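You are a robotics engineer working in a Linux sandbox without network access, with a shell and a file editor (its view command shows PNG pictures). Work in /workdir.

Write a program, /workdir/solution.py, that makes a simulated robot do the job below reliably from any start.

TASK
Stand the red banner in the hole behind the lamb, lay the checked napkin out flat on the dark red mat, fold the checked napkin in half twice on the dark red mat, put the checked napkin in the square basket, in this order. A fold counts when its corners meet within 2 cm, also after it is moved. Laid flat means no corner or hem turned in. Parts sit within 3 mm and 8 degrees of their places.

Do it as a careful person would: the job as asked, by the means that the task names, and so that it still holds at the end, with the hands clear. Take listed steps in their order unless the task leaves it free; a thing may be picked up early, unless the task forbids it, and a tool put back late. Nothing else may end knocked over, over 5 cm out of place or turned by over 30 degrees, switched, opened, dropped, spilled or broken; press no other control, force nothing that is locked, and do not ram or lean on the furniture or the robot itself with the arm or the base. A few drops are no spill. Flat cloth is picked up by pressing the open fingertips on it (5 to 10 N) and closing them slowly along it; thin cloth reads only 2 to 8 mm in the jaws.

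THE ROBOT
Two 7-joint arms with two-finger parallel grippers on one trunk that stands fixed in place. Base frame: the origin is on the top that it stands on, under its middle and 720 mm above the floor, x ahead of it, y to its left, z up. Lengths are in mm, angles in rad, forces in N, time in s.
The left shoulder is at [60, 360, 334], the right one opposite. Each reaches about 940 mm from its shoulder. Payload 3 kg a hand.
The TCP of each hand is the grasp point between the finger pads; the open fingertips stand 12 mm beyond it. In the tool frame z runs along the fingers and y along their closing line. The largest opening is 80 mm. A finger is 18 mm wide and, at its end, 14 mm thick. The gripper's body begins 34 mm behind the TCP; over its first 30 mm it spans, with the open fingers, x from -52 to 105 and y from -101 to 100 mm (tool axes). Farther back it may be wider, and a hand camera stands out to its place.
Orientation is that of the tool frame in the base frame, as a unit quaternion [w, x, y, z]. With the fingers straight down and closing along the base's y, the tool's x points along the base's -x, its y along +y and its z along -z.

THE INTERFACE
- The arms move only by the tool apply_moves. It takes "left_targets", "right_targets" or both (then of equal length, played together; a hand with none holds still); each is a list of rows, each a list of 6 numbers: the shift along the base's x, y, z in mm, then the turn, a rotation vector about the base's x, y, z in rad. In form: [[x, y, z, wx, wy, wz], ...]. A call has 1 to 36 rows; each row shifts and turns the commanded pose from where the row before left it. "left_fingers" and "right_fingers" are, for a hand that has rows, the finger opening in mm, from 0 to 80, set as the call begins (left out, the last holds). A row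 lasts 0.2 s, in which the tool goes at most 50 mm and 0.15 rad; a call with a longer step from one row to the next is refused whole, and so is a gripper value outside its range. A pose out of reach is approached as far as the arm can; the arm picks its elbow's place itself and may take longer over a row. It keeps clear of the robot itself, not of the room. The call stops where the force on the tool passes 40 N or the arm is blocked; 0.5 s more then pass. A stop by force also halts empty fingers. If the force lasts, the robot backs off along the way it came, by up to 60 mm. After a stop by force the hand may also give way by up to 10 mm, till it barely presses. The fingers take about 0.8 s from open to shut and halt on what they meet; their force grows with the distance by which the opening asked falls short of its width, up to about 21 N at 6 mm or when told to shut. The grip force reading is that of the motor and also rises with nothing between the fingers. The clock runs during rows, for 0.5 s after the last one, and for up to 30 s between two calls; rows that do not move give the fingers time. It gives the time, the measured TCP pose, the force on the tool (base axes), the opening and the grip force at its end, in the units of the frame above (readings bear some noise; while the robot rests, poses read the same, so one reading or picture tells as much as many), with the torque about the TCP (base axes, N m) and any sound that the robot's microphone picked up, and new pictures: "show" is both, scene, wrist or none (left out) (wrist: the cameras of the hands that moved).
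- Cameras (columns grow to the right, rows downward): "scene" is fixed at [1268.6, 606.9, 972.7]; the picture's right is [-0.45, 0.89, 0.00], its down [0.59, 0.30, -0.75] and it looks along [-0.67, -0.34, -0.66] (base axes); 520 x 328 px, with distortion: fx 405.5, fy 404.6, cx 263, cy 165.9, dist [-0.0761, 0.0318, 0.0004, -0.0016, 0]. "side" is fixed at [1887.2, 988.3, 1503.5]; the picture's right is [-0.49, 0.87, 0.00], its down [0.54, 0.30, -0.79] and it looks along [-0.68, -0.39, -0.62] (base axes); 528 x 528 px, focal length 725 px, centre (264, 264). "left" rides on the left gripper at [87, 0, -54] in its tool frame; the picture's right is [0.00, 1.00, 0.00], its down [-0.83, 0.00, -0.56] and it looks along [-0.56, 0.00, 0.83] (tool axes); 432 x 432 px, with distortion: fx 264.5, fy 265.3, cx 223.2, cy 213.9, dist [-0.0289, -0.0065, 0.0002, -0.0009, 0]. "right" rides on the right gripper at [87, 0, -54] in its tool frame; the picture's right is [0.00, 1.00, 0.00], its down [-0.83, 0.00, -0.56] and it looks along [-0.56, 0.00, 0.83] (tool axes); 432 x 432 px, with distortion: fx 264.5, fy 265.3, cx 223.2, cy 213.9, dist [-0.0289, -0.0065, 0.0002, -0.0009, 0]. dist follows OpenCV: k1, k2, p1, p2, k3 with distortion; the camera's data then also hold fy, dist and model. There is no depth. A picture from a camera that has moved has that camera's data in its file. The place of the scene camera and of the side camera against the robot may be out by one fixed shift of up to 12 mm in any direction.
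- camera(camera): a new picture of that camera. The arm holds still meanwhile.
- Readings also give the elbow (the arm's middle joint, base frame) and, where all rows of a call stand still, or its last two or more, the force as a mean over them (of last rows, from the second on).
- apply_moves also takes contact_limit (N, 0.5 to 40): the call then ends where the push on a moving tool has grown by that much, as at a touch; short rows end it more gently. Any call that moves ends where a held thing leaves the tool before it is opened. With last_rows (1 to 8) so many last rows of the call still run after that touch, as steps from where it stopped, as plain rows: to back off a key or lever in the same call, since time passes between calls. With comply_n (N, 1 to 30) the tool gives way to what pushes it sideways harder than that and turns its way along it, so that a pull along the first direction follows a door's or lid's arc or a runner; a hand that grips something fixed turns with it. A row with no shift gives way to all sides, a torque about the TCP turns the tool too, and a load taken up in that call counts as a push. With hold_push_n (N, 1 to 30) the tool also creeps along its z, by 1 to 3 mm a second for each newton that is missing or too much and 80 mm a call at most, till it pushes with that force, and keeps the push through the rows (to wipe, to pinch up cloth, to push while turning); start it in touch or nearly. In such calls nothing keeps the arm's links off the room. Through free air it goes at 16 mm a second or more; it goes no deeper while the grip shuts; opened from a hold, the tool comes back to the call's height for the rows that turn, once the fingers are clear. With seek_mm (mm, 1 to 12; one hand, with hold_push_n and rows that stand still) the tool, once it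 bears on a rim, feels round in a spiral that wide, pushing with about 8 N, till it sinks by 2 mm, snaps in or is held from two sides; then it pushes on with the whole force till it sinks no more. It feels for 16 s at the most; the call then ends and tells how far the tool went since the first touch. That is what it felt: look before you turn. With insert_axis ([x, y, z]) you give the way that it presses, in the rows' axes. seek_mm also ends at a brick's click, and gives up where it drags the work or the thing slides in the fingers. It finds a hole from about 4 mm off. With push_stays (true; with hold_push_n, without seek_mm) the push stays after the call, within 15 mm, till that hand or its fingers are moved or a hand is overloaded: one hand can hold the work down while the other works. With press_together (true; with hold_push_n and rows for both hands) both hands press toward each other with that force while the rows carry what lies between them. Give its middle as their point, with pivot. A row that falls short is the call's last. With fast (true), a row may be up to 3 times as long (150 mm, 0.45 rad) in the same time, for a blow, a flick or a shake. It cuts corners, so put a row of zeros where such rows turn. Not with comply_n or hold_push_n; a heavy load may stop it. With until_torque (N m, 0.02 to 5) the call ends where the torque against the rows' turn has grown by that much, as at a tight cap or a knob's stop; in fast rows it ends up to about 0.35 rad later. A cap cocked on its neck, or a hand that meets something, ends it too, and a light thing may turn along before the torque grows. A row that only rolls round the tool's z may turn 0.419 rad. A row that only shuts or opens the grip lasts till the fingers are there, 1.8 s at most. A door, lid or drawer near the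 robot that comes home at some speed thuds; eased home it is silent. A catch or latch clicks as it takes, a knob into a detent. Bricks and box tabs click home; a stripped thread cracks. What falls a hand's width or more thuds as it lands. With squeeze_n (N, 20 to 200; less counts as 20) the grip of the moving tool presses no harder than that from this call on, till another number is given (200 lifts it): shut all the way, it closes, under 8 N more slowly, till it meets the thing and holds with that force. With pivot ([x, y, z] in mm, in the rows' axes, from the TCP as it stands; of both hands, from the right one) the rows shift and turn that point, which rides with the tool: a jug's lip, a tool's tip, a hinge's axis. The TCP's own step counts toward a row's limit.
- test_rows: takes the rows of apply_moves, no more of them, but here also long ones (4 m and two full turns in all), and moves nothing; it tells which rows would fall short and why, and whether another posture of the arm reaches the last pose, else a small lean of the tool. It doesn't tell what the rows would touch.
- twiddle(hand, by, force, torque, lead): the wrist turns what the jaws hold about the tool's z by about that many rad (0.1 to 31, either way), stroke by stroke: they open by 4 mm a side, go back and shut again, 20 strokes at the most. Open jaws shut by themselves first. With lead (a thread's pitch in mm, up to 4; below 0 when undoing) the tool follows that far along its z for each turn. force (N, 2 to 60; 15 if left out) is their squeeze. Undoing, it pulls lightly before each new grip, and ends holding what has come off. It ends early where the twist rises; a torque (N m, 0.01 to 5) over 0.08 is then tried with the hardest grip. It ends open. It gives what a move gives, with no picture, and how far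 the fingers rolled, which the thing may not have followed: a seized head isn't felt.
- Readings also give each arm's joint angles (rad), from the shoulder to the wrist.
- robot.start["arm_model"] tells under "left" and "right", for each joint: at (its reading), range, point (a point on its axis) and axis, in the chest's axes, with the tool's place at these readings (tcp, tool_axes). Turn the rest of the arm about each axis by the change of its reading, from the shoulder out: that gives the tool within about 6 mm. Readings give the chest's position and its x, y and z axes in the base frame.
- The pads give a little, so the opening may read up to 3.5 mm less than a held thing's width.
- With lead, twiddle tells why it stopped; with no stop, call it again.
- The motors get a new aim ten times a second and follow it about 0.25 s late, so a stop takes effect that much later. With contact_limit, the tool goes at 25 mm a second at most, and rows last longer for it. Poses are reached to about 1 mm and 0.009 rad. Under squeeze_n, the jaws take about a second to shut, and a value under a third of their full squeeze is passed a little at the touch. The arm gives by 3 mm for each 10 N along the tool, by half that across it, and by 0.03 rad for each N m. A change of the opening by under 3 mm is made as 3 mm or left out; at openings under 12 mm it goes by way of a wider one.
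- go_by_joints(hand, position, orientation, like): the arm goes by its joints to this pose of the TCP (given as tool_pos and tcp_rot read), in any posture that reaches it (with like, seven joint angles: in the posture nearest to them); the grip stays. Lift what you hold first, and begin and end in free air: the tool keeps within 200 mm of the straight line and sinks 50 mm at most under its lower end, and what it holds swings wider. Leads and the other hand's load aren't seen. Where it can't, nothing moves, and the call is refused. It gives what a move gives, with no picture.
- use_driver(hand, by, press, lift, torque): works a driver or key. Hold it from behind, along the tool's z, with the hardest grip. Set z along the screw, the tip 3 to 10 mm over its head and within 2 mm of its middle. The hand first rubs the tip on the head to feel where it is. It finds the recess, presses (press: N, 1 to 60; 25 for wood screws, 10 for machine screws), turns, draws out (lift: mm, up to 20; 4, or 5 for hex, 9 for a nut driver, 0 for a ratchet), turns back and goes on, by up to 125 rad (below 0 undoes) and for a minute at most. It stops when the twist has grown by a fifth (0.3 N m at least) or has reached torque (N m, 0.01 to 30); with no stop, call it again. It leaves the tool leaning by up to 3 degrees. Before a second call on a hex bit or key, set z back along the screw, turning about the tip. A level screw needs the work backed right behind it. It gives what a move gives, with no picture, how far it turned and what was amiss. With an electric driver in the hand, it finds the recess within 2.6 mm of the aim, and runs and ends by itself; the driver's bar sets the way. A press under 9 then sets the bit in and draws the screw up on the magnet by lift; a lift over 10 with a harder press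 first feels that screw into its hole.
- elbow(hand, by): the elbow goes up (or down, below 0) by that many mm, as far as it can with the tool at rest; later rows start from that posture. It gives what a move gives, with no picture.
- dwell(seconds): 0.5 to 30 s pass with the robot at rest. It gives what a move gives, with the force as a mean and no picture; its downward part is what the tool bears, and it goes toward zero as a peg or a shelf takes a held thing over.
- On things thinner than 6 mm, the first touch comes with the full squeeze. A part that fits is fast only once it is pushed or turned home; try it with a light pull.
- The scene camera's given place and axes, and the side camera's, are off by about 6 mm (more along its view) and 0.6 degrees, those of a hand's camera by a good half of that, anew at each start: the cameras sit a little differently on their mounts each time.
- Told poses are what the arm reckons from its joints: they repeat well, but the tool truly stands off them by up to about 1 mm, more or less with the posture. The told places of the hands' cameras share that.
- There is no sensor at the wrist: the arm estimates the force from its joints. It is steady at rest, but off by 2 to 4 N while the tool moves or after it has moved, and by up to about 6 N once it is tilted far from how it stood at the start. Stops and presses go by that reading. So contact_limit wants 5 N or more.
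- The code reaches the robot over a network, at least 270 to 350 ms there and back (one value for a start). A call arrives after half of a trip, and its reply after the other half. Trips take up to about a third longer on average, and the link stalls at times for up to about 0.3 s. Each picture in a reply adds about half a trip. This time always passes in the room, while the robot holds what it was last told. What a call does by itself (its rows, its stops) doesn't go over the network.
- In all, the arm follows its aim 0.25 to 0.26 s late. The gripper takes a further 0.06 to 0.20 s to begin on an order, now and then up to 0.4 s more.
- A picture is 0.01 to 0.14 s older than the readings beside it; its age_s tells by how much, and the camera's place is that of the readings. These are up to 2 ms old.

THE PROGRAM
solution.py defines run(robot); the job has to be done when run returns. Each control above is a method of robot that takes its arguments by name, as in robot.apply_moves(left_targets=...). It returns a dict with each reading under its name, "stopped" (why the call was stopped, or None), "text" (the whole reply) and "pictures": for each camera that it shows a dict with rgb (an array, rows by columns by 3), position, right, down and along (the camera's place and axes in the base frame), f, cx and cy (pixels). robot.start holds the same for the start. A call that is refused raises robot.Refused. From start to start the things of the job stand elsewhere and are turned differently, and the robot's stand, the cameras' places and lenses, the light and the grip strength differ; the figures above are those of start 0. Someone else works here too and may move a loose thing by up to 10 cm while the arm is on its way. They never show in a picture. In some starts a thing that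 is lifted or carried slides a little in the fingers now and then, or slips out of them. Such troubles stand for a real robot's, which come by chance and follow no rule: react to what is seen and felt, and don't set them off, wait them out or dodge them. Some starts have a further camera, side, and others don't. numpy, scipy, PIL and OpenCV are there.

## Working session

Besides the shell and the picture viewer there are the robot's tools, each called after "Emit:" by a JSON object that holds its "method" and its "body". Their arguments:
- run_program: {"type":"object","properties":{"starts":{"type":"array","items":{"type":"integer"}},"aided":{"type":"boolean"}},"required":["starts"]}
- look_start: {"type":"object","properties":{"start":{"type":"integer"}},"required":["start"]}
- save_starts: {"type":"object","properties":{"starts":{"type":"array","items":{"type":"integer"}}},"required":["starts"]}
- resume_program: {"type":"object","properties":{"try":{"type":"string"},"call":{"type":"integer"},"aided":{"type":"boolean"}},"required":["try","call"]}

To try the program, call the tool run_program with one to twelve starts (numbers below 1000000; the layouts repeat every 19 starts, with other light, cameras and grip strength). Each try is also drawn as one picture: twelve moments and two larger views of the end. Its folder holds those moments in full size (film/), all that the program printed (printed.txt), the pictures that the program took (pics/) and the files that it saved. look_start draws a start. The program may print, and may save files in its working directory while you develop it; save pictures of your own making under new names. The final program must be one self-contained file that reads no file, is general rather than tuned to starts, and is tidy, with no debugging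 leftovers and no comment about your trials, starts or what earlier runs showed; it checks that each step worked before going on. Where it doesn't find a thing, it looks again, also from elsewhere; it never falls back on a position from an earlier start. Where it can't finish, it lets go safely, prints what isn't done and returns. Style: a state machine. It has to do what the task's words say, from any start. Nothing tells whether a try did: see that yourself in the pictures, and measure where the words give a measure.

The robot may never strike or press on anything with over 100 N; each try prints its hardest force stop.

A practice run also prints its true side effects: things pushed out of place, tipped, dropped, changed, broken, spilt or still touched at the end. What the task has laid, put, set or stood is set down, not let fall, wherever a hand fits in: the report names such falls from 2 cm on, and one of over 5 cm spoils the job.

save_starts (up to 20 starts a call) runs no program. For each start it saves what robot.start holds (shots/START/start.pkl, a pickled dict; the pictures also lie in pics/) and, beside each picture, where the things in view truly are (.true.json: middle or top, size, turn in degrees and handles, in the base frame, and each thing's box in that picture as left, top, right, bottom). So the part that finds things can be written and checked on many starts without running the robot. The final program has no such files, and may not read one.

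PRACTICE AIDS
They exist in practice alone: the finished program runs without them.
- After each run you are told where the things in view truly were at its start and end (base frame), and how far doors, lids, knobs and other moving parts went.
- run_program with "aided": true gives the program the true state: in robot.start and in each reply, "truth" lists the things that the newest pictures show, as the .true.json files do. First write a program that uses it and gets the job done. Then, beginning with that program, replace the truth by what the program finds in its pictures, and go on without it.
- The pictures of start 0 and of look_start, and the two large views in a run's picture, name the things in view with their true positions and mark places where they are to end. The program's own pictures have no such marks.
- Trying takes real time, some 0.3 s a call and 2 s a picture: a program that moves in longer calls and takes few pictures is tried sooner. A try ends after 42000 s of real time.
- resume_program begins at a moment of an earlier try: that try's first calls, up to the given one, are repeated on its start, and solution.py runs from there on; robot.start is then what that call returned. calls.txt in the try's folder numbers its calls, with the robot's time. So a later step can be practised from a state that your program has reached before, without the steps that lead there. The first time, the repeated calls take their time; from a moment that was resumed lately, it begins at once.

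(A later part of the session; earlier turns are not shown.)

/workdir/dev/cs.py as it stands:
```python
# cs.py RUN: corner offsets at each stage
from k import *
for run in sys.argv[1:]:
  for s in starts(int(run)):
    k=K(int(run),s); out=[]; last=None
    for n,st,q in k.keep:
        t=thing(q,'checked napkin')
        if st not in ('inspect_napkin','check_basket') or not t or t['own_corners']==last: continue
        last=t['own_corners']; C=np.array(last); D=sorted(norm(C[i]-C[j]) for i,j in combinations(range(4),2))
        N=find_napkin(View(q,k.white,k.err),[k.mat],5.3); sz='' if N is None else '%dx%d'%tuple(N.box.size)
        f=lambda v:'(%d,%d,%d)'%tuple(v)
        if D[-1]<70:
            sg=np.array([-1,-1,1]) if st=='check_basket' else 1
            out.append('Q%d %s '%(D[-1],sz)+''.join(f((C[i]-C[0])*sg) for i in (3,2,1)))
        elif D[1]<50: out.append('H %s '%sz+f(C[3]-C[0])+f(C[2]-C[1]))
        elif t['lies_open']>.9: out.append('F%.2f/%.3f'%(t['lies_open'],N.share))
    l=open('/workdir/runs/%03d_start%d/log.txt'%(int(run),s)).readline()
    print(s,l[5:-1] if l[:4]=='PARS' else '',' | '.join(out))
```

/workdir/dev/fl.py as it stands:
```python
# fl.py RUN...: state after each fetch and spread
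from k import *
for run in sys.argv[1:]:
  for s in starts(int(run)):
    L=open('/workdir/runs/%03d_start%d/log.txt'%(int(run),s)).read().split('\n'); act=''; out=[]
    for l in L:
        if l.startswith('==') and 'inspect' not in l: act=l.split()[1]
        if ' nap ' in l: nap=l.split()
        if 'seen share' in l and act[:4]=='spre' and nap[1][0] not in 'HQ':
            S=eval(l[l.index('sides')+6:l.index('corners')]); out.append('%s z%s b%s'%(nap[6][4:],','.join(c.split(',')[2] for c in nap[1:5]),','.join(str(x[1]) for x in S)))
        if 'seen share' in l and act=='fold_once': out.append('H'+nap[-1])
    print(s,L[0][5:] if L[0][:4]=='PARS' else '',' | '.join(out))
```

```bash
cd /workdir/dev; python3 fl.py 95; python3 cs.py 95 | sed 's/F[0-9./]* | //g'
```

```text
178 {ir:22,on:4,seq:BCE} 1.00 z5,5,5,5 b4,12,9,5 | 1.00 z5,6,5,5 b9,6,8,6 | 0.93 z5,6,5,5 b18,14,10,14
179 {ir:22,on:6,seq:CEB} 0.98 z5,5,5,5 b23,11,7,8 | 0.92 z5,5,5,5 b11,10,6,10 | 0.91 z5,5,5,5 b6,14,10,8
180 {ir:28,on:5,seq:EBC} 0.99 z5,5,16,5 b4,12,10,8 | 0.99 z4,5,16,5 b8,9,13,9 | 0.87 z5,5,17,5 b10,13,13,10
181 {ir:22,on:4,seq:BCE} 1.00 z5,17,11,5 b2,13,10,5 | 0.90 z5,19,10,5 b5,19,9,11 | 0.84 z5,19,5,5 b4,23,9,11
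182 {ir:22,on:6,seq:CEB} 1.00 z5,6,5,5 b8,10,8,6 | 0.99 z5,6,5,5 b6,15,11,7 | 1.00 z5,7,5,5 b8,15,10,6 | H(-2,-2,-1)
183 {ir:28,on:5,seq:EBC} 1.00 z5,5,6,5 b9,13,7,10 | 0.96 z5,5,6,5 b14,11,8,13 | 0.84 z5,5,6,5 b11,11,7,18
184 {ir:22,on:4,seq:BCE} 1.00 z5,5,7,5 b7,15,9,8 | 0.96 z5,6,8,5 b14,10,7,9 | 1.00 z5,7,7,5 b7,12,8,5 | H(-3,-1,-2)
185 {ir:22,on:6,seq:CEB} 0.98 z5,15,11,5 b20,10,7,7 | 1.00 z5,16,5,5 b7,18,7,7 | 0.99 z5,16,5,5 b7,20,9,5
186 {ir:28,on:5,seq:EBC} 0.97 z5,18,5,5 b7,11,8,8 | 1.00 z5,5,5,5 b8,12,8,6 | 0.96 z5,8,5,5 b21,10,8,9
187 {ir:22,on:4,seq:BCE} 0.97 z5,5,5,5 b12,13,7,8 | 0.92 z5,5,5,5 b6,12,7,18 | 0.86 z5,5,5,5 b19,17,8,10
188 {ir:22,on:6,seq:CEB} 0.96 z5,5,5,5 b18,14,7,10 | 0.99 z5,6,5,5 b8,20,10,7 | 1.00 z5,8,5,5 b8,14,10,5 | H(-5,-2,0)
189 {ir:28,on:5,seq:EBC} 0.99 z5,5,5,5 b7,10,6,8 | 1.00 z5,5,5,4 b6,10,7,5 | 0.93 z5,6,5,6 b9,23,8,11
178 {ir:22,on:4,seq:BCE} F0.93/0.903
179 {ir:22,on:6,seq:CEB} F0.91/0.866
180 {ir:28,on:5,seq:EBC} F0.99/0.929
181 {ir:22,on:4,seq:BCE} F1.00/0.957
182 {ir:22,on:6,seq:CEB} H 312x157 (-5,-7,-1)(-2,-2,-1) | Q23 157x167 (-7,-18,1)(-8,-16,3)(-6,-22,5) | Q35  (10,-34,0)(-9,-23,0)(-3,-20,2)
183 {ir:28,on:5,seq:EBC} F0.96/0.907
184 {ir:22,on:4,seq:BCE} H 310x155 (-5,-8,0)(-3,-1,-2) | Q17 156x162 (-3,-7,1)(-9,-15,2)(-5,-14,4) | Q13 157x158 (-3,-7,0)(-5,-13,1)(-2,-12,3)
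185 {ir:22,on:6,seq:CEB} F0.99/0.936
186 {ir:28,on:5,seq:EBC} F0.96/0.928
187 {ir:22,on:4,seq:BCE} F0.92/0.879
188 {ir:22,on:6,seq:CEB} H 311x154 (-6,-7,0)(-5,-2,0) | Q14 159x158 (-4,-9,1)(-8,-12,4)(0,-8,5) | Q12  (4,-2,0)(3,-2,3)(-4,5,7)
189 {ir:28,on:5,seq:EBC} F0.93/0.880
```

```bash
cd /workdir; wc -l src/*.py; cat src/a_core.py
```

```text
  259 src/a_core.py
  334 src/b_vision.py
  143 src/c_cloth.py
  484 src/d_job.py
 1220 total
"""Stand the banner behind the lamb, spread the napkin, fold it twice and put it in the basket.

A state machine: each state looks, acts, checks the outcome and names the next state.
All looking is done with the left hand's camera. Lengths are in mm, angles in degrees.
"""
from collections import Counter
from contextlib import suppress
from itertools import combinations, permutations

import cv2
import numpy as np
from scipy import ndimage
from scipy.spatial.transform import Rotation

LEFT, RIGHT = 'left', 'right'
BOTH = (LEFT, RIGHT)
UP = np.array([0.0, 0.0, 1.0])

# The robot
SHOULDER = {LEFT: np.array([60.0, 360.0]), RIGHT: np.array([60.0, -360.0])}
MAX_REACH = 780.0                         # from under the shoulder, with the fingers down
CAMERA_IN_TOOL = np.array([87.0, 0.0, -54.0])
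CAMERA_TILT = 34.0                        # between the camera's view and the fingers
PADS_IN_TOOL = np.array([1.2, 0.0, 1.7])  # midway between the open pads' outlines
PADS_APART = 89.0
RIGHT_REST = np.array([480.0, -480.0, 300.0])
LANE_X = 635.0                            # the free strip along the table's far edge
TRAVEL_Z = 200.0                          # the fingers clear everything on the table

# The things
MAT_SIZE, MAT_TOP = (520.0, 600.0), 4.0
BASKET_SIDE, BASKET_RIM, BASKET_FLOOR = 220.0, 30.0, 5.0
HOLE_RADIUS, HOLE_TOP, HOLE_DEPTH = 4.6, 22.0, 17.0
POLE_RADIUS, POLE_LENGTH = 4.0, 131.0     # from the foot to the middle of the ball
BALL_RADIUS, BALL_HEIGHT = 5.0, 138.0
CROSS_OUT, CROSS_HEIGHT = 20.0, 111.0     # the flag's cross, out from under the ball
BLOCK_TOP, BLOCK_LEAN = 24.0, 3.5         # in its block the banner leans toward its flag
GRIP_BELOW_BALL, POLE_PITCH = 18.0, 20.0  # how the hand holds the pole
NAPKIN_SIDE, CLOTH = 300.0, 1.3


class Setback(Exception):
    """A step did not work as planned; the state machine decides how to go on."""


class Slipped(Setback):
    """The robot stopped because something left the fingers."""


# ---------------------------------------------------------------- geometry

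def norm(v):
    return float(np.linalg.norm(v))


def unit(v):
    return np.asarray(v, float) / max(norm(v), 1e-9)


def at(p, z):
    """The point above or below p at height z."""
    return np.array([p[0], p[1], z], float)


def heading(angle):
    return np.array([np.cos(np.radians(angle)), np.sin(np.radians(angle))])


def bearing(v):
    return float(np.degrees(np.arctan2(v[1], v[0])))


def nearest_turn(angle, near, period=360.0):
    return (angle - near + period / 2) % period - period / 2 + near


def angle_between(a, b):
    return float(np.degrees(np.arccos(np.clip(unit(a) @ unit(b), -1, 1))))


def resample(path, step):
    """Points along a path, a step apart."""
    run = np.r_[0, np.cumsum(np.linalg.norm(np.diff(path, axis=0), axis=1))]
    return np.stack([np.interp(np.arange(0, run[-1], step), run, c) for c in path.T], 1)


def turn_onto(a, b):
    """The smallest rotation that takes direction a to direction b."""
    axis = unit(np.cross(a, b))
    return Rotation.from_rotvec(axis * np.radians(angle_between(a, b))).as_matrix()


def tool(yaw=0.0, pitch=0.0, roll=0.0):
    """Fingers down and closing across the yaw's heading; pitch leans the wrist along it."""
    turn = Rotation.from_euler('ZYX', [yaw, pitch, roll], degrees=True).as_matrix()
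    return turn @ np.diag([-1.0, 1.0, -1.0])


def easy_yaw(hand, place):
    """The middle of the yaws that a hand can take over a place."""
    return bearing(place[:2] - SHOULDER[hand]) + (-45 if hand == LEFT else 45)


def reach(hand, place):
    return norm(place[:2] - SHOULDER[hand])


def can_press(hand, place):
    """Close to its shoulder an arm does not press steadily."""
    return 460 < reach(hand, place) < MAX_REACH


# ---------------------------------------------------------------- arms

class Arms:
    """Moves the hands through absolute poses and keeps the latest readings."""

    MAX_ROWS, MAX_TURN = 36, 0.13

    def __init__(self, robot):
        self.robot = robot
        self.reply = robot.start
        self.aim = {}
        self.forget_aims(BOTH)

    def forget_aims(self, hands):
        self.aim.update({h: (self.position(h), self.rotation(h)) for h in hands})

    def position(self, hand):
        return np.array(self.reply[hand + '_tool_pos'], float)

    def rotation(self, hand):
        w, x, y, z = self.reply[hand + '_tcp_rot']
        return Rotation.from_quat([x, y, z, w]).as_matrix()

    def opening(self, hand):
        return float(self.reply[hand + '_gripper_width'])

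    def force(self, hand):
        return np.array(self.reply[hand + '_wrist_force'], float)

    def send(self, rows, fingers=None, **options):
        """One call of rows for each hand; raises Setback if it ends early."""
        for hand in rows:
            options[hand + '_targets'] = [[float(x) for x in row] for row in rows[hand]]
            if fingers is not None:
                options[hand + '_fingers'] = float(fingers)
        try:
            self.reply = self.robot.apply_moves(**options)
        except self.robot.Refused as refusal:
            self.forget_aims(rows)
            raise Setback(f'a move was refused: {refusal}') from None
        if self.reply['stopped']:
            self.forget_aims(rows)
            kind = Slipped if 'left the tool' in self.reply['stopped'] else Setback
            raise kind(self.reply['stopped'].split(';')[0])

    def follow(self, paths, step=45.0, fingers=None, picture=False, slack=12.0):
        """Lead each hand through its (position, rotation) waypoints; None keeps the last one.

        step is the length of a row: one number, or one for each waypoint.
        """
        aim = {h: self.aim[h] for h in paths}
        rows = {h: [] for h in paths}
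        legs = list(zip(*paths.values()))
        for leg, length in zip(legs, np.broadcast_to(step, len(legs))):
            change = {}
            for hand, (p, r) in zip(paths, leg):
                p0, r0 = aim[hand]
                aim[hand] = (p0 if p is None else np.array(p, float), r0 if r is None else r)
                turn = Rotation.from_matrix(aim[hand][1] @ r0.T).as_rotvec()
                change[hand] = np.r_[aim[hand][0] - p0, turn]
            need = max(max(norm(c[:3]) / length, norm(c[3:]) / self.MAX_TURN) for c in change.values())
            count = max(1, int(np.ceil(need)))
            for hand in paths:
                rows[hand] += [change[hand] / count] * count
        total = len(next(iter(rows.values())))
        for first in range(0, total, self.MAX_ROWS):
            last = first + self.MAX_ROWS
            options = {'show': 'wrist'} if picture and last >= total else {}
            self.send({h: r[first:last] for h, r in rows.items()}, None if first else fingers, **options)
        self.aim.update(aim)
        for hand, (p, r) in aim.items():
            askew = Rotation.from_matrix(r @ self.rotation(hand).T).magnitude()
            if norm(p - self.position(hand)) > slack or askew > 0.1:
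                self.forget_aims(paths)
                raise Setback(f'the {hand} hand fell short of its aim')

    def go(self, hand, position=None, rotation=None, **options):
        self.follow({hand: [(position, rotation)]}, **options)

    def shift(self, shifts, **options):
        self.follow({h: [(self.aim[h][0] + d, None)] for h, d in shifts.items()}, **options)

    def rise(self, hands, z, **options):
        """Bring those of the hands that are lower straight up to z."""
        low = [h for h in hands if self.aim[h][0][2] < z - 1]
        if low:
            self.follow({h: [(at(self.aim[h][0], z), None)] for h in low}, **options)

    def travel(self, hand, position, rotation, **options):
        """Go to a pose over the top of everything on the table, turning the way the wrist can."""
        poses = self.aim[hand], (position, rotation)
        here, there = (at(p, max(p[2], TRAVEL_Z)) for p, _ in poses)
        yaws = [nearest_turn(bearing(r[:, 1]) - 90, easy_yaw(hand, p)) for p, r in poses]
        midway = [((here + there) / 2, tool(np.mean(yaws)))] if np.ptp(yaws) > 150 else []
        self.follow({hand: [(here, None), *midway, (there, rotation), (position, None), (None, None)]}, **options)

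    def raise_elbow(self, hand):
        if abs(self.reply[hand + '_joint angles'][2]) > 0.6:
            with suppress(self.robot.Refused):
                self.reply = self.robot.elbow(hand=hand, by=200)

    def untwist(self, hand):
        """Bring an arm that has wound itself up back to the posture that it began in."""
        start, joints = self.robot.start, np.array(self.reply[hand + '_joint angles'])
        if abs(joints[2]) > 1.2 or abs(joints[6] + np.pi / 4) > 2.7:
            with suppress(Setback):
                self.rise([hand], 300)
            with suppress(self.robot.Refused):
                self.reply = self.robot.go_by_joints(
                    hand=hand, position=list(at(SHOULDER[hand] + (420, 0), 300)), orientation=[0, 0, 1, 0],
                    like=list(start[hand + '_joint angles']))
            self.forget_aims([hand])

    def set_fingers(self, hands, opening):
        self.send({h: [np.zeros(6)] for h in hands}, opening)

    def move_jaws(self, shifts, opening):
        """Bring the fingers to an opening in steps while each hand shifts, so that one fingertip can stand still."""
        now = max(self.opening(h) for h in shifts)
        steps = max(1, int(abs(opening - now) / 11.5))
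        for width in np.linspace(now, opening, steps + 1)[1:]:
            with suppress(Slipped):
                self.follow({h: [(self.aim[h][0] + d / steps, None), (None, None)] for h, d in shifts.items()},
                            fingers=width)


class Ridge:
    """Both hands, back to back, with a ridge of cloth between them; turn is the bearing from left to right."""

    def __init__(self, arms, length, turn, pitch):
        self.arms, self.length, self.turn, self.pitch = arms, length, turn, pitch

    def lead(self, origin, facing, waypoints, **options):
        """Lead the ridge's middle through waypoints: how far from the origin toward facing, and how high."""
        self.arms.follow({hand: [(at(origin + ahead * heading(facing) - (self.length / 2 + 1) * heading(yaw), z),
                                  tool(yaw, self.pitch)) for ahead, z in waypoints]
                          for hand, yaw in zip(BOTH, (self.turn, self.turn + 180))}, **options)


def towing(path, course, trail=80.0, step=15.0):
    """Points along a path, each with the bearing of a thing that trails behind it."""
    path = np.array(path, float)
    tail = path[0] - trail * heading(course)
    for point in resample(path, step)[1:]:
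        course = bearing(point - tail)
        tail = point - trail * heading(course)
        yield point, course
```

```bash
cd /workdir; cat src/c_cloth.py
```

```text
# ---------------------------------------------------------------- the napkin's shape

def left_of(direction):
    return np.array([-direction[1], direction[0]])


def deal(grips):
    """Which hand takes which of two grips, each a place and a closing direction."""
    return dict(zip(BOTH, sorted(grips, key=lambda grip: grip[0] @ heading(-55))))


class Corner:
    """A corner of an outline, with the directions of the hems that leave it."""

    def __init__(self, outline, index):
        self.index = index
        ahead, behind = (outline[(index + sign * np.arange(6, 32)) % len(outline)] for sign in (1, -1))
        self.ahead, self.behind = (unit(arm[13:].mean(0) - arm[:13].mean(0)) for arm in (ahead, behind))
        self.angle = (bearing(self.behind) - bearing(self.ahead)) % 360
        self.inward = heading(bearing(self.ahead) + self.angle / 2)
        lines = np.c_[self.ahead, -self.behind]
        meet = ahead.mean(0) + self.ahead * np.linalg.lstsq(lines, behind.mean(0) - ahead.mean(0), rcond=None)[0][0]
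        self.point = meet if norm(meet - outline[index]) < 7 else outline[index]


class Napkin:
    """The napkin's outline from above: anticlockwise points, a millimetre apart."""

    def __init__(self, outline, whole):
        self.whole = whole
        smooth = ndimage.gaussian_filter1d(outline, 2.0, axis=0, mode='wrap')
        self.outline = resample(np.r_[smooth, smooth[:1]], 1.0)
        self.share = area(self.outline) / NAPKIN_SIDE ** 2
        self.box = Box(self.outline)

    def peaks(self, span):
        """The indices at which the outline juts out sharply, taken over that span to either side."""
        ahead, behind = (np.roll(self.outline, shift, 0) - self.outline for shift in (-span, span))
        angle = np.degrees(np.arctan2(*behind.T[::-1]) - np.arctan2(*ahead.T[::-1])) % 360
        sharpest = angle == ndimage.minimum_filter1d(angle, 2 * span + 1, mode='wrap')
        return np.flatnonzero(sharpest & (angle < 130))

    def corners(self):
        return [Corner(self.outline, index) for index in self.peaks(20)]

    def tips(self, course):
        """The tips of the layers that show at the corner which points along course."""
        front = self.outline[np.argmax(self.outline @ heading(course))]
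        return np.array([front] + [p for p in self.outline[self.peaks(5)]
                                   if norm(p - front) < 36 and (front - p) @ heading(course) < 16])

    def nose(self, course, width):
        """The middle of the line across that corner where it has grown to this width."""
        axes = np.array([heading(course), heading(course + 90)])
        ahead, aside = (self.outline[np.argsort(-self.outline @ axes[0])] @ axes.T).T
        left, right = np.maximum.accumulate(aside), np.minimum.accumulate(aside)
        index = np.argmax(left - right > width) - 1
        return (ahead[index], (left[index] + right[index]) / 2) @ axes

    def corner_toward(self, direction):
        return Corner(self.outline, int(np.argmax(self.outline @ direction)))

    def stretch(self, first, second):
        """The outline from one corner on to another."""
        count = (second.index - first.index) % len(self.outline) + 1
        return np.roll(self.outline, -first.index, 0)[:count]

    def side(self, facing):
        """The side whose outward bearing is nearest to facing, a multiple of 90 degrees."""
        return Side(self, *(self.corner_toward(heading(self.box.yaw + facing + turn)) for turn in (-45, 45)))

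    def sides(self):
        return [self.side(facing) for facing in (0, 90, 180, 270)]

    def best_hem(self, facing):
        """The stretch within reach that looks most like a whole hem and faces that way, or None."""
        sides = [Side(self, a, b) for a, b in permutations(self.corners(), 2)]
        hems = [s for s in sides if 200 < s.length < 320 and s.flaw() < 140 * self.share
                and all(can_press(hand, place) for hand, (place, _) in deal(s.corner_grips()).items())]
        return min(hems, default=None, key=lambda s: s.flaw() - 25 * heading(s.facing) @ heading(facing))

    def diagonal(self):
        """Grips for two corners that lie so far apart that they are opposite ones, or None."""
        first, second = (self.corner_toward(sign * self.box.axes[np.argmax(self.box.size)]) for sign in (1, -1))
        grips = [(c.point + 32 * c.inward, left_of(c.inward)) for c in (first, second)]
        in_reach = all(can_press(hand, place) for hand, (place, _) in deal(grips).items())
        return grips if in_reach and norm(first.point - second.point) > 365 else None

    def is_flat(self):
        return self.share > 0.925 and all(s.length > 282 and s.bend < 15 for s in self.sides())

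    def is_folded(self, times):
        short, long = np.sort(self.box.size)
        if times == 1:
            return 0.46 < self.share < 0.54 and short < 175 and 285 < long < 325
        return 0.21 < self.share < 0.3 and long < 180


class Side:
    """The part of a napkin's outline between two of its corners."""

    def __init__(self, napkin, first, second):
        self.first, self.second = first, second
        self.points = napkin.stretch(first, second)
        self.length = norm(second.point - first.point)
        self.along = unit(second.point - first.point)
        self.facing = bearing(self.along) - 90
        self.bend = float(np.abs((self.points - first.point) @ left_of(self.along)).max())

    def flaw(self):
        """How unlike a whole hem with two square corners this side is."""
        skew = sum(max(abs(corner.angle - 90) - 20, 0) for corner in (self.first, self.second))
        return abs(self.length - NAPKIN_SIDE) + abs(len(self.points) - NAPKIN_SIDE) + self.bend + skew

    def middle_grip(self, inset, onward=0.0):
        """A place set in from the side's middle, and the side's direction there."""
        run = (self.points - self.first.point) @ self.along - onward
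        a, b = (self.points[np.argmin(np.abs(run - self.length / 2 - reach))] for reach in (-30, 30))
        return (a + b) / 2 + inset * left_of(unit(b - a)), unit(b - a)

    def corner_grips(self, depth=33.0, inset=12.0):
        """For each end, a place on the adjoining side and a closing direction across this one."""
        ends = ((self.first.point, self.first.behind, self.first.ahead),
                (self.second.point, self.second.ahead, self.second.behind))
        return [(point + depth * adjoining + inset * own, unit(adjoining + left_of(self.along)))
                for point, adjoining, own in ends]


def find_napkin(view, grounds, z, half=340, cell=1.0):
    """The napkin, or None. On the grounds' warm colours all of it shows, elsewhere its blue checks do."""
    plan = Plan(view, at(view.origin, z), half, cell)
    r, _, b = channels(plan.rgb)
    on_ground = np.any([plan.within(ground.corners(-10)) for ground in grounds if ground], 0)
    checks = plan.closed(is_blue(plan.rgb) & plan.seen, 22)
    cloth = plan.opened(np.where(on_ground, (b > 0.8 * r) & plan.seen, checks), 5)
    for outline in plan.outlines(cloth)[:4]:
        inside = plan.within(outline)
        if area(outline) > 5000 and checks[inside].mean() > 0.6 and np.percentile(r[inside], 85) > 0.5:
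            rim = ndimage.binary_dilation(inside, iterations=3)
            return Napkin(outline, whole=bool(plan.seen[rim].all()))
    return None
```

```bash
cd /workdir; cat src/d_job.py
```

```text
# ---------------------------------------------------------------- the job

class Job:
    """The state machine. Each state is a method that returns the next state, or None at the end."""

    STEPS = ('stand the banner in the hole behind the lamb', 'lay the napkin out flat on the mat',
             'fold the napkin in half', 'fold the napkin in half again', 'put the napkin in the basket')
    VISITS = {'survey': 2, 'find_banner': 6, 'take_banner': 5, 'plant_banner': 5, 'inspect_napkin': 14}

    def __init__(self, robot):
        self.arms = Arms(robot)
        self.white = None
        self.mount_error = np.zeros(3)
        self.mat = self.basket = self.hole = self.ball = self.flag = self.napkin = None
        self.trailing = 0.0
        self.steps_done = 0
        self.visits = Counter()
        self.history = []

    def run(self, state=None):
        state, setbacks = state or self.survey, 0
        while state:
            name = state.__name__
            self.visits[name] += 1
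            self.history.append(name)
            if self.visits[name] > self.VISITS.get(name, 5) or setbacks > 3:
                print(f'Giving up: {name} does not succeed.')
                break
            try:
                state, setbacks = state(), 0
            except Setback as setback:
                print(f'{name}: {setback}')
                self.let_go()
                setbacks += 1
                state = self.survey if name == 'survey' else self.inspect_napkin if self.steps_done else self.find_banner
        for step in self.STEPS[self.steps_done:]:
            print(f'Not done: {step}.')

    def let_go(self):
        """Set down what the hands hold and take them clear."""
        arms = self.arms
        shut = [h for h in BOTH if arms.opening(h) < 15]
        with suppress(Setback):
            if self.steps_done and shut and all(self.mat.holds(arms.position(h)[:2]) for h in shut):
                arms.follow({h: [(at(arms.position(h), min(arms.position(h)[2], 45)), None)] for h in shut}, step=20)
        for opening, height in ((44, 90), (80, TRAVEL_Z)):
            with suppress(Setback):
                arms.set_fingers(BOTH, opening)
            with suppress(Setback):
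                arms.rise(BOTH, height)
        for hand in BOTH:
            arms.untwist(hand)

    # ---- looking

    def view(self):
        return View(self.arms.reply, self.white, self.mount_error)

    def look_from(self, camera, yaw, pitch):
        rotation = tool(yaw, pitch)
        self.arms.travel(LEFT, camera - rotation @ CAMERA_IN_TOOL, rotation, fingers=80, picture=True)
        return self.view()

    def look_down(self, place, height, yaw=0.0, pitch=CAMERA_TILT):
        return self.look_from(at(place, height), yaw, pitch)

    def look_aslant(self, point, distance, yaw):
        tilt = np.radians(CAMERA_TILT)
        return self.look_from(point + distance * at(-np.sin(tilt) * heading(yaw), np.cos(tilt)), yaw, 0)

    def search(self, what, find, first=None):
        """Look over the table from one place after another until find succeeds."""
        middle = -150.0 if self.mat is None else self.mat.centre[1]
        places = [(440, middle + 480), (540, middle + 380), (420, middle + 250), (420, middle + 60), (400, middle + 600)]
        for place in ([] if first is None else [first]) + places:
            found = find(self.look_down(place, 520))
            if found is not None:
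                return found
        raise Setback(f'{what} is not to be seen')

    def rest_right_arm(self):
        if norm(self.arms.aim[RIGHT][0] - RIGHT_REST) > 20:
            self.arms.travel(RIGHT, RIGHT_REST, tool())

    def survey(self):
        """Learn the light, the mat's place and how the camera sits on the hand."""
        self.rest_right_arm()
        self.white = np.ones(3)
        self.white = self.search('the table', table_colour)
        mat = find_mat(self.view()) or self.search('the mat', find_mat)
        place = np.array([mat.centre[0], mat.corners()[:, 1].max() - MAT_SIZE[1] / 2])
        for aside in (80, 20, -40):
            error = find_mount_error(self.look_down(place + (-20, aside), 220))
            if error is not None:
                self.mount_error = self.mount_error + error
                break
        else:
            raise Setback('the finger pads do not show against the mat')
        for height in (520, 570):
            self.mat = find_mat(self.look_down(place + (0, 40), height))
            if self.mat and np.abs(self.mat.size - MAT_SIZE).max() < 40:
                return self.find_banner
            place = self.mat.centre if self.mat else place
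        raise Setback('the mat does not show whole')

    # ---- the banner

    def outward(self, place):
        return bearing(place[:2] - SHOULDER[LEFT])

    def locate_hole(self, lamb):
        for turn, out in ((0, 50), (-40, 90), (30, 20)):
            yaw = self.outward(lamb)
            hole = find_hole(self.look_down(lamb[:2] + out * heading(yaw), 290, yaw + turn))
            if hole is not None:
                return hole
        raise Setback('the hole behind the lamb is not to be seen')

    def locate_upright_banner(self, place):
        """The ball and the flag's bearing of a banner that stands at about this place, or None."""
        views = []
        for turn in (20, -50, -90, 55):
            views.append(self.look_near(at(place, CROSS_HEIGHT), self.outward(place) + turn))
            ball = find_ball(views, place)
            flag = None if ball is None else find_flag(views, ball)
            if flag is not None:
                return ball, flag
        return None

    def look_near(self, point, yaw):
        return self.look_from(point + at(-90 * heading(yaw), 180), yaw, 15)

    def find_banner(self):
        lamb = self.search('the lamb', find_lamb)
        block = find_block(self.view())
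        if block is None:
            block = self.search("the banner's block", find_block)
        self.hole = self.locate_hole(lamb)
        found = self.locate_upright_banner(block)
        if found is None:
            raise Setback('the banner does not stand in its block')
        self.ball, self.flag = found
        return self.take_banner

    def take_banner(self):
        """Grip the pole just under its ball, the flag between the fingers, and draw it out."""
        arms = self.arms
        yaw = nearest_turn(self.flag, self.outward(self.ball) - 45, 180)
        axis = unit(at(np.tan(np.radians(BLOCK_LEAN)) * heading(self.flag), 1))
        rotation = turn_onto(UP, axis) @ tool(yaw, POLE_PITCH)
        arms.travel(LEFT, self.ball + 40 * axis, rotation, fingers=44, picture=True)
        view = self.view()
        spots = yellow_spots(view, self.ball, self.ball[2], 6)
        if not spots:
            raise Setback('the banner is no longer where it was')
        ball = view.on_level(spots[0], self.ball[2])
        arms.follow({LEFT: [(ball - GRIP_BELOW_BALL * axis, None), (None, None)]}, step=15, picture=True)
        view = self.view()
        seen = find_held_ball(view)
        if seen is None or norm(seen - view.pixel(ball)) > 25:
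            raise Setback('the banner is not between the fingers')
        arms.set_fingers([LEFT], 0)
        if not 5 < arms.opening(LEFT) < 12:
            raise Setback('the fingers did not close on the pole')
        arms.shift({LEFT: 60 * axis}, step=10)
        return self.plant_banner

    def plant_banner(self):
        """Bring the pole's foot over the hole by sight and lower it until it bears."""
        arms = self.arms
        rotation = tool(self.outward(self.hole), POLE_PITCH)
        hover = at(self.hole, HOLE_TOP + POLE_LENGTH - GRIP_BELOW_BALL + 42)
        arms.follow({LEFT: [(hover + 6 * UP, rotation), (hover, None), (None, None)]}, step=30, picture=True)
        for _ in range(6):
            view = self.view()
            pole, hole = find_held_pole(view), find_hole(view)
            if pole is None or hole is None:
                raise Setback('the pole or the hole does not show')
            self.hole = hole
            foot, axis = pole
            if angle_between(axis, UP) > 3 or norm((hole - foot)[:2]) > 8:
                turn = turn_onto(axis, UP)
                arms.follow({LEFT: [(hole + 42 * UP + turn @ (view.tool_position - foot), turn @ view.tool_rotation),
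                                    (None, None)]}, step=15, picture=True)
                continue
            arms.shift({LEFT: hole + 5 * UP - foot}, step=10)
            sunk = self.lower_until_touch(HOLE_DEPTH + 9) - 5
            if sunk > HOLE_DEPTH - 6:
                arms.shift({LEFT: 2 * UP})
                arms.set_fingers([LEFT], 44)
                arms.shift({LEFT: 60 * UP}, step=15)
                return self.check_banner
            arms.follow({LEFT: [(view.tool_position, None), (None, None)]}, step=10, picture=True)
        raise Setback('the pole does not go into the hole')

    def lower_until_touch(self, depth):
        """Lower the left hand slowly until it meets something; returns how far it went."""
        top = self.arms.position(LEFT)[2]
        try:
            self.arms.send({LEFT: [[0, 0, -depth / 30, 0, 0, 0]] * 30}, contact_limit=7)
        except Setback:
            pass
        position, rotation = self.arms.aim[LEFT]
        self.arms.aim[LEFT] = (at(position, self.arms.position(LEFT)[2]), rotation)
        return top - self.arms.position(LEFT)[2]

    def check_banner(self):
        found = self.locate_upright_banner(self.hole)
        if found is None or angle_between(found[0] - self.hole + HOLE_DEPTH * UP, UP) > 8:
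            raise Setback('the banner does not stand in the hole')
        self.ball = found[0]
        self.steps_done = 1
        return self.inspect_napkin

    # ---- the napkin

    def locate_napkin(self):
        def from_afar(view):
            return find_napkin(view, [self.mat], MAT_TOP, 440, 2)

        napkin = self.napkin
        for attempt in range(4):
            if napkin is None:
                napkin = self.search('the napkin', from_afar)
            place, size = (napkin.box.centre, norm(napkin.box.size)) if isinstance(napkin, Napkin) else napkin
            height = np.clip(0.9 * size + 60 * attempt, 290, 480)
            out = place - (25 * attempt, 0) - SHOULDER[LEFT]
            view = self.look_down(SHOULDER[LEFT] + min(norm(out), 660) * unit(out), height, 0, 18)
            napkin = find_napkin(view, [self.mat, self.basket], MAT_TOP + CLOTH)
            if napkin and napkin.whole and norm(napkin.box.centre - place) < 90:
                return napkin
        raise Setback('the napkin does not show whole')

    def work_place(self):
        """Where on the mat both arms reach well."""
        x, y = self.mat.centre
        return np.array([np.clip(465, x - 75, x + 75), np.clip(-30, y - 110, y + 110)])

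    def inspect_napkin(self):
        self.rest_right_arm()
        napkin = self.napkin = self.locate_napkin()
        self.steps_done, reached = 1, self.steps_done
        if not self.mat.holds(napkin.outline, 60):
            return self.shake_out_napkin if self.visits['fetch_napkin'] > 1 or self.basket else self.fetch_napkin
        if self.mat.holds(napkin.outline):
            if napkin.is_flat():
                self.steps_done = 2
                return self.fold_once
            if reached >= 2 and napkin.is_folded(1):
                self.steps_done = 3
                return self.fold_again
            if reached >= 3 and napkin.is_folded(2):
                self.steps_done = 4
                return self.tow_to_basket
        if napkin.best_hem(self.trailing) and self.history[-6:].count('spread_napkin') < 3:
            return self.spread_napkin
        if napkin.diagonal() and self.history[-2:].count('open_napkin') == 0:
            return self.open_napkin
        return self.shake_out_napkin

    def press(self, poses, level, depth):
        """From just above, set the fingertips on cloth whose top lies at that level; the arm gives by depth."""
        arms, paths = self.arms, {}
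        arms.follow({h: [(None, None)] * 2 for h in poses})
        arms.forget_aims(poses)
        for hand, (place, rotation) in poses.items():
            touch = level + 0.3 - min(rotation[2] @ (x, 0, 12) for x in (-9, 9))
            near = min(touch + 8, arms.position(hand)[2])
            paths[hand] = [(at(place, z), rotation) for z in (near, min(near, touch + 3), touch - depth, touch - depth)]
        arms.follow(paths, step=[16, 2.5, 0.8, 1])

    def pinch(self, poses, opening, level=MAT_TOP + CLOTH, depth=2.0, shift=None):
        """Press the open fingertips on the cloth and shut them along it."""
        arms = self.arms
        for hand, (place, rotation) in poses.items():
            arms.travel(hand, at(place, TRAVEL_Z), rotation, fingers=opening)
            arms.raise_elbow(hand)
        arms.follow({h: [(at(place, level + 50), None)] for h, (place, _) in poses.items()})
        self.press(poses, level, depth)
        if shift is not None:
            arms.move_jaws({h: shift for h in poses}, 0)
        tremor = [[0.02 * (-1) ** i, 0, 0, 0, 0, 0] for i in range(6)]
        try:
            arms.send({h: tremor for h in poses}, 0)
        except Slipped:
            arms.set_fingers(poses, 0)

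    def check_holding(self, hands):
        for hand in hands:
            if self.arms.opening(hand) < 1.2:
                raise Setback(f'the {hand} hand holds no cloth')

    def pinch_ridge(self, grips, opening):
        """Pinch up a ridge between two grips and lift it a little; over a short ridge the wrists lean apart."""
        grips = deal(grips)
        across = grips[RIGHT][0] - grips[LEFT][0]
        pitch = np.interp(norm(across), (120, 215, 280), (-23, -16, 0))
        self.pinch({hand: (place, tool(nearest_turn(bearing(closing) + 90, bearing(across) + turn, 180), pitch))
                    for turn, (hand, (place, closing)) in zip((0, 180), grips.items())}, opening)
        self.arms.rise(BOTH, 34, step=8)
        self.check_holding(BOTH)
        return Ridge(self.arms, norm(across), bearing(across), pitch)

    def ground(self, place):
        """The height of what the napkin lies on at a place."""
        return BASKET_FLOOR if self.basket and self.basket.holds(place) else MAT_TOP * self.mat.holds(place, 20)

    def gather(self, place, rotation, opening=80):
        """Shut the left hand's fingers on a corner from both sides, which takes all its layers."""
        self.pinch({LEFT: (place, rotation)}, opening, self.ground(place), depth=PAR('gd',0.7) if can_press(LEFT, place) else -0.3)

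    def fetch_napkin(self):
        """Draw the napkin over the mat by one corner, which opens the hems that trail."""
        arms, napkin = self.arms, self.napkin
        corner = napkin.corner_toward(heading(-45))
        place = corner.point + 38 * corner.ahead + 20 * corner.behind
        level = self.ground(place) + CLOTH
        self.pinch({LEFT: (place, tool(nearest_turn(bearing(corner.ahead) - 90, -30, 180)))}, 50, level)
        arms.rise([LEFT], 50, step=10)
        self.check_holding([LEFT])
        y = self.mat.centre[1]
        arms.follow({LEFT: [((640, y + 200, 50), None), ((520, y + 20, 50), tool(-30)),
                            ((370, y - 90, 45), tool(-50)), ((380, y - 83, 22), None)]}, step=25)
        arms.set_fingers([LEFT], 30)
        self.napkin, self.trailing = (np.array([480, y + 50]), 450), 0
        return self.inspect_napkin

    def fingers_fit(self, corner):
        """Whether the open left hand can stand over a corner, clear of the basket's rim and the banner."""
        place = corner.point + 30 * corner.inward
        tips = [place + a * corner.inward + b * left_of(corner.inward) for a in (-12, 12) for b in (-54, 0, 54)]
        on_rim = self.basket and any(self.basket.holds(t, 6) for t in tips) and not self.basket.holds(tips, -10)
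        return not on_rim and 300 < reach(LEFT, place) < MAX_REACH and norm(place - self.hole[:2]) > 150

    def shake_out_napkin(self):
        """Let the napkin hang from one corner and lay it out lengthwise, which shows the opposite corner."""
        arms, napkin = self.arms, self.napkin
        corners = list(filter(self.fingers_fit, napkin.corners()))
        corners = corners or list(filter(self.fingers_fit, map(napkin.corner_toward, heading(np.arange(8) * 45).T)))
        if not corners:
            raise Setback('no corner of the napkin can be reached')
        corner = min(corners, key=lambda c: c.inward @ heading(self.trailing) - 2 * can_press(LEFT, c.point))
        self.trailing += 100
        place = corner.point + 34 * corner.inward
        yaw = nearest_turn(bearing(corner.inward), easy_yaw(LEFT, place), 180)
        if can_press(LEFT, place):
            self.pinch({LEFT: (place, tool(yaw))}, 40, self.ground(place) + CLOTH)
        else:
            self.gather(corner.point + 26 * corner.inward, tool(yaw))
        arms.rise([LEFT], 50, step=10)
        self.check_holding([LEFT])
        y = max(-230, self.mat.centre[1] - 170)
        arms.follow({LEFT: [(at(place, 430), None), ((620, max(place[1], y + 280), 430), tool(-60)),
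                            ((660, y + 580, 430), None), (None, None)]}, step=25)
        self.check_holding([LEFT])
        path = (660, 540, 380), (620, 300, 110), (570, 150, 45), (520, 0, 45), (523, 8, 24)
        arms.follow({LEFT: [((x, y + ahead, z), None) for x, ahead, z in path]}, step=25)
        arms.set_fingers([LEFT], 50)
        self.napkin, self.trailing = (np.array([560, y + 170]), 450), 80
        return self.inspect_napkin

    def open_napkin(self):
        """Hang the napkin from two opposite corners and lay it down as a triangle, which shows two hems."""
        ridge = self.pinch_ridge(self.napkin.diagonal(), 44)
        place = self.work_place()
        ridge.turn = -90
        self.lay_doubled(ridge, place - (70, 20), 0, 212)
        self.napkin, self.trailing = (place + (50, -20), 470), 180
        return self.inspect_napkin

    def spread_napkin(self):
        """Hang the napkin from the two corners of one hem and draw it out over the mat."""
        arms, hem = self.arms, self.napkin.best_hem(self.trailing)
        ridge = self.pinch_ridge(hem.corner_grips(), 47)
        ridge.turn, facing = (-90, 0) if nearest_turn(hem.facing - ridge.turn, 0) > 0 else (0, -90)
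        place = self.work_place()
        ridge.lead(place, facing, [(-30, 200), (-170, 310), (-170, 310)], step=25)
        self.check_holding(BOTH)
        ridge.lead(place, facing, [(-170, 270), (-125, 225), (45, 75), *LAND[PAR('land','A')]], step=[20, 20, 20, 20, 4, 2, 0.8, 4])
        arms.move_jaws({h: at(38 * heading(facing), 0) for h in BOTH}, 66)
        arms.rise(BOTH, TRAVEL_Z, step=25)
        self.napkin, self.trailing = (place, 425), facing + 180
        return self.inspect_napkin

    def lay_doubled(self, ridge, start, facing, drop=150.0):
        """Lift a ridge till both halves hang free, and lay them down together from start on."""
        ridge.turn = nearest_turn(0, ridge.turn, 90)
        self.arms.rise(BOTH, drop + 20, step=18)
        ridge.lead(start, facing, [(0, drop + 20)] * 5, step=20)
        self.check_holding(BOTH)
        descent = drop * np.array([(0.07, 1.03), (0.47, 0.88), (0.8, 0.67), (1.1, 0.39)])
        ridge.lead(start, facing, [*descent, (drop + 45, 30), (drop + 65, 24), (drop + 75, PAR('zlay',22))],
                   step=[14] * 6 + [4])
        self.arms.move_jaws({h: at(PAR('fwd',10) * heading(facing), 0) for h in BOTH}, 28)
        self.arms.rise(BOTH, TRAVEL_Z, step=25)

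    def fold_once(self):
        """Lift the napkin by the middles of two opposite hems and lay it down doubled."""
        ridge = self.pinch_ridge([self.napkin.side(facing).middle_grip(12) for facing in (0, 180)], 43)
        place = self.work_place()
        self.lay_doubled(ridge, place + (0, 145), -90)
        self.napkin, self.trailing = (place, 410), 90
        return self.inspect_napkin

    def fold_again(self):
        """Lift the strip by the middles of its long sides and lay it down doubled."""
        hems, crease = self.napkin.side(90), self.napkin.side(270)
        ridge = self.pinch_ridge([hems.middle_grip(PAR('il',4)), crease.middle_grip(PAR('ir',16), PAR('on',3))], 46)
        place = self.work_place()
        self.lay_doubled(ridge, place - (100, 0), 0)
        self.napkin, self.trailing = (place + (60, 0), 220), 135
        return self.inspect_napkin

    def look_at_corner(self, place, course):
        """A close outline of the folded napkin round a corner that points along course."""
        view = self.look_down(place, 150, course + 180, 20)
        napkin = find_napkin(view, [self.mat, self.basket], self.ground(place) + 2 * CLOTH, 120, 0.5)
        if napkin is None:
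            raise Setback("the napkin's corners are not where they were")
        return napkin

    def tow_to_basket(self):
        """Take the four corners together, tow the napkin round the banner's block and draw it in over the rim."""
        arms = self.arms
        basket = self.basket = self.search('the basket', find_basket)
        course = self.napkin.box.yaw + 135
        napkin = self.look_at_corner(self.napkin.corner_toward(heading(course)).point, course)
        start = napkin.nose(course, PAR('nose',72)) + 9 * heading(course)
        self.gather(start, tool(course + 180))
        arms.rise([LEFT], 26, step=4, picture=True)
        self.check_holding([LEFT])
        goal, entry = basket.centre + (-60, -30) @ basket.axes, basket.yaw + 21

        def before(distance):
            return goal + distance * heading(entry)

        gate = before(262)
        lane = [start, start + (-10, 30), start + (10, 60), start + (70, 70), (LANE_X - 40, start[1] + 80),
                (LANE_X, start[1] + 140), (LANE_X, gate[1] - 60), (LANE_X - 20, gate[1]), gate + (30, 8), gate]
        arms.follow({LEFT: [(at(p, 26), tool(course + 180)) for p, course in towing(lane, course)]}, step=16)
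        self.check_holding([LEFT])
        descent = (228, 70), (155, 70), (108, 62), (60, 50), (20, 36), (0, 20)
        arms.follow({LEFT: [(at(before(distance), z), tool(entry, 5)) for distance, z in descent]}, step=10)
        arms.set_fingers([LEFT], 44)
        arms.go(LEFT, at(before(10), 66), step=15)
        self.tidy_corners(before(-16), basket.yaw + 210)
        return self.check_basket

    def tidy_corners(self, place, course):
        """Pat the four corners down and nip them together until they lie on one another."""
        arms, out, rotation = self.arms, heading(course), tool(course + 180, 5)
        level = self.ground(place)
        for turn in range(2):
            if turn:
                grip = place - 6 * out
                if self.basket and self.basket.holds(grip):
                    grip = self.basket.nearest(grip, (-43, -54))
                self.gather(grip, rotation, 44)
                arms.set_fingers([LEFT], 30)
                arms.rise([LEFT], 66, step=15)
                self.look_at_corner(place, course); PAR('t=' + _short(), 0)
            arms.follow({LEFT: [(at(place - 45 * out, 66), rotation)] * 3}, fingers=14)
            pats = (45, 25), (45, 17), (45, 45), (28, 45), (28, 25), (28, 17), (28, 36), (20, 36), (10, 17), (10, 17), (10, 60)
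            arms.follow({LEFT: [(at(place - behind * out, level + z), None) for behind, z in pats]},
                        step=[4 if z < 20 else 12 for _, z in pats])
            tips = self.look_at_corner(place, course).tips(course)
            aside = (tips - tips[0]) @ left_of(out)
            PAR('p%d=' % np.ptp(aside) + _short(), 0)
            place = tips[0] + left_of(out) * (aside.max() + aside.min()) / 2

    def check_basket(self):
        self.basket = self.search('the basket', find_basket, first=self.basket.centre)
        self.napkin = (self.basket.centre, BASKET_SIDE)
        napkin = self.napkin = self.locate_napkin()
        if not (self.basket.holds(napkin.outline, -4) and napkin.is_folded(2)):
            raise Setback('the napkin does not lie folded in the basket')
        self.steps_done = 5
        return None


def run(robot):
    Job(robot).run()
```

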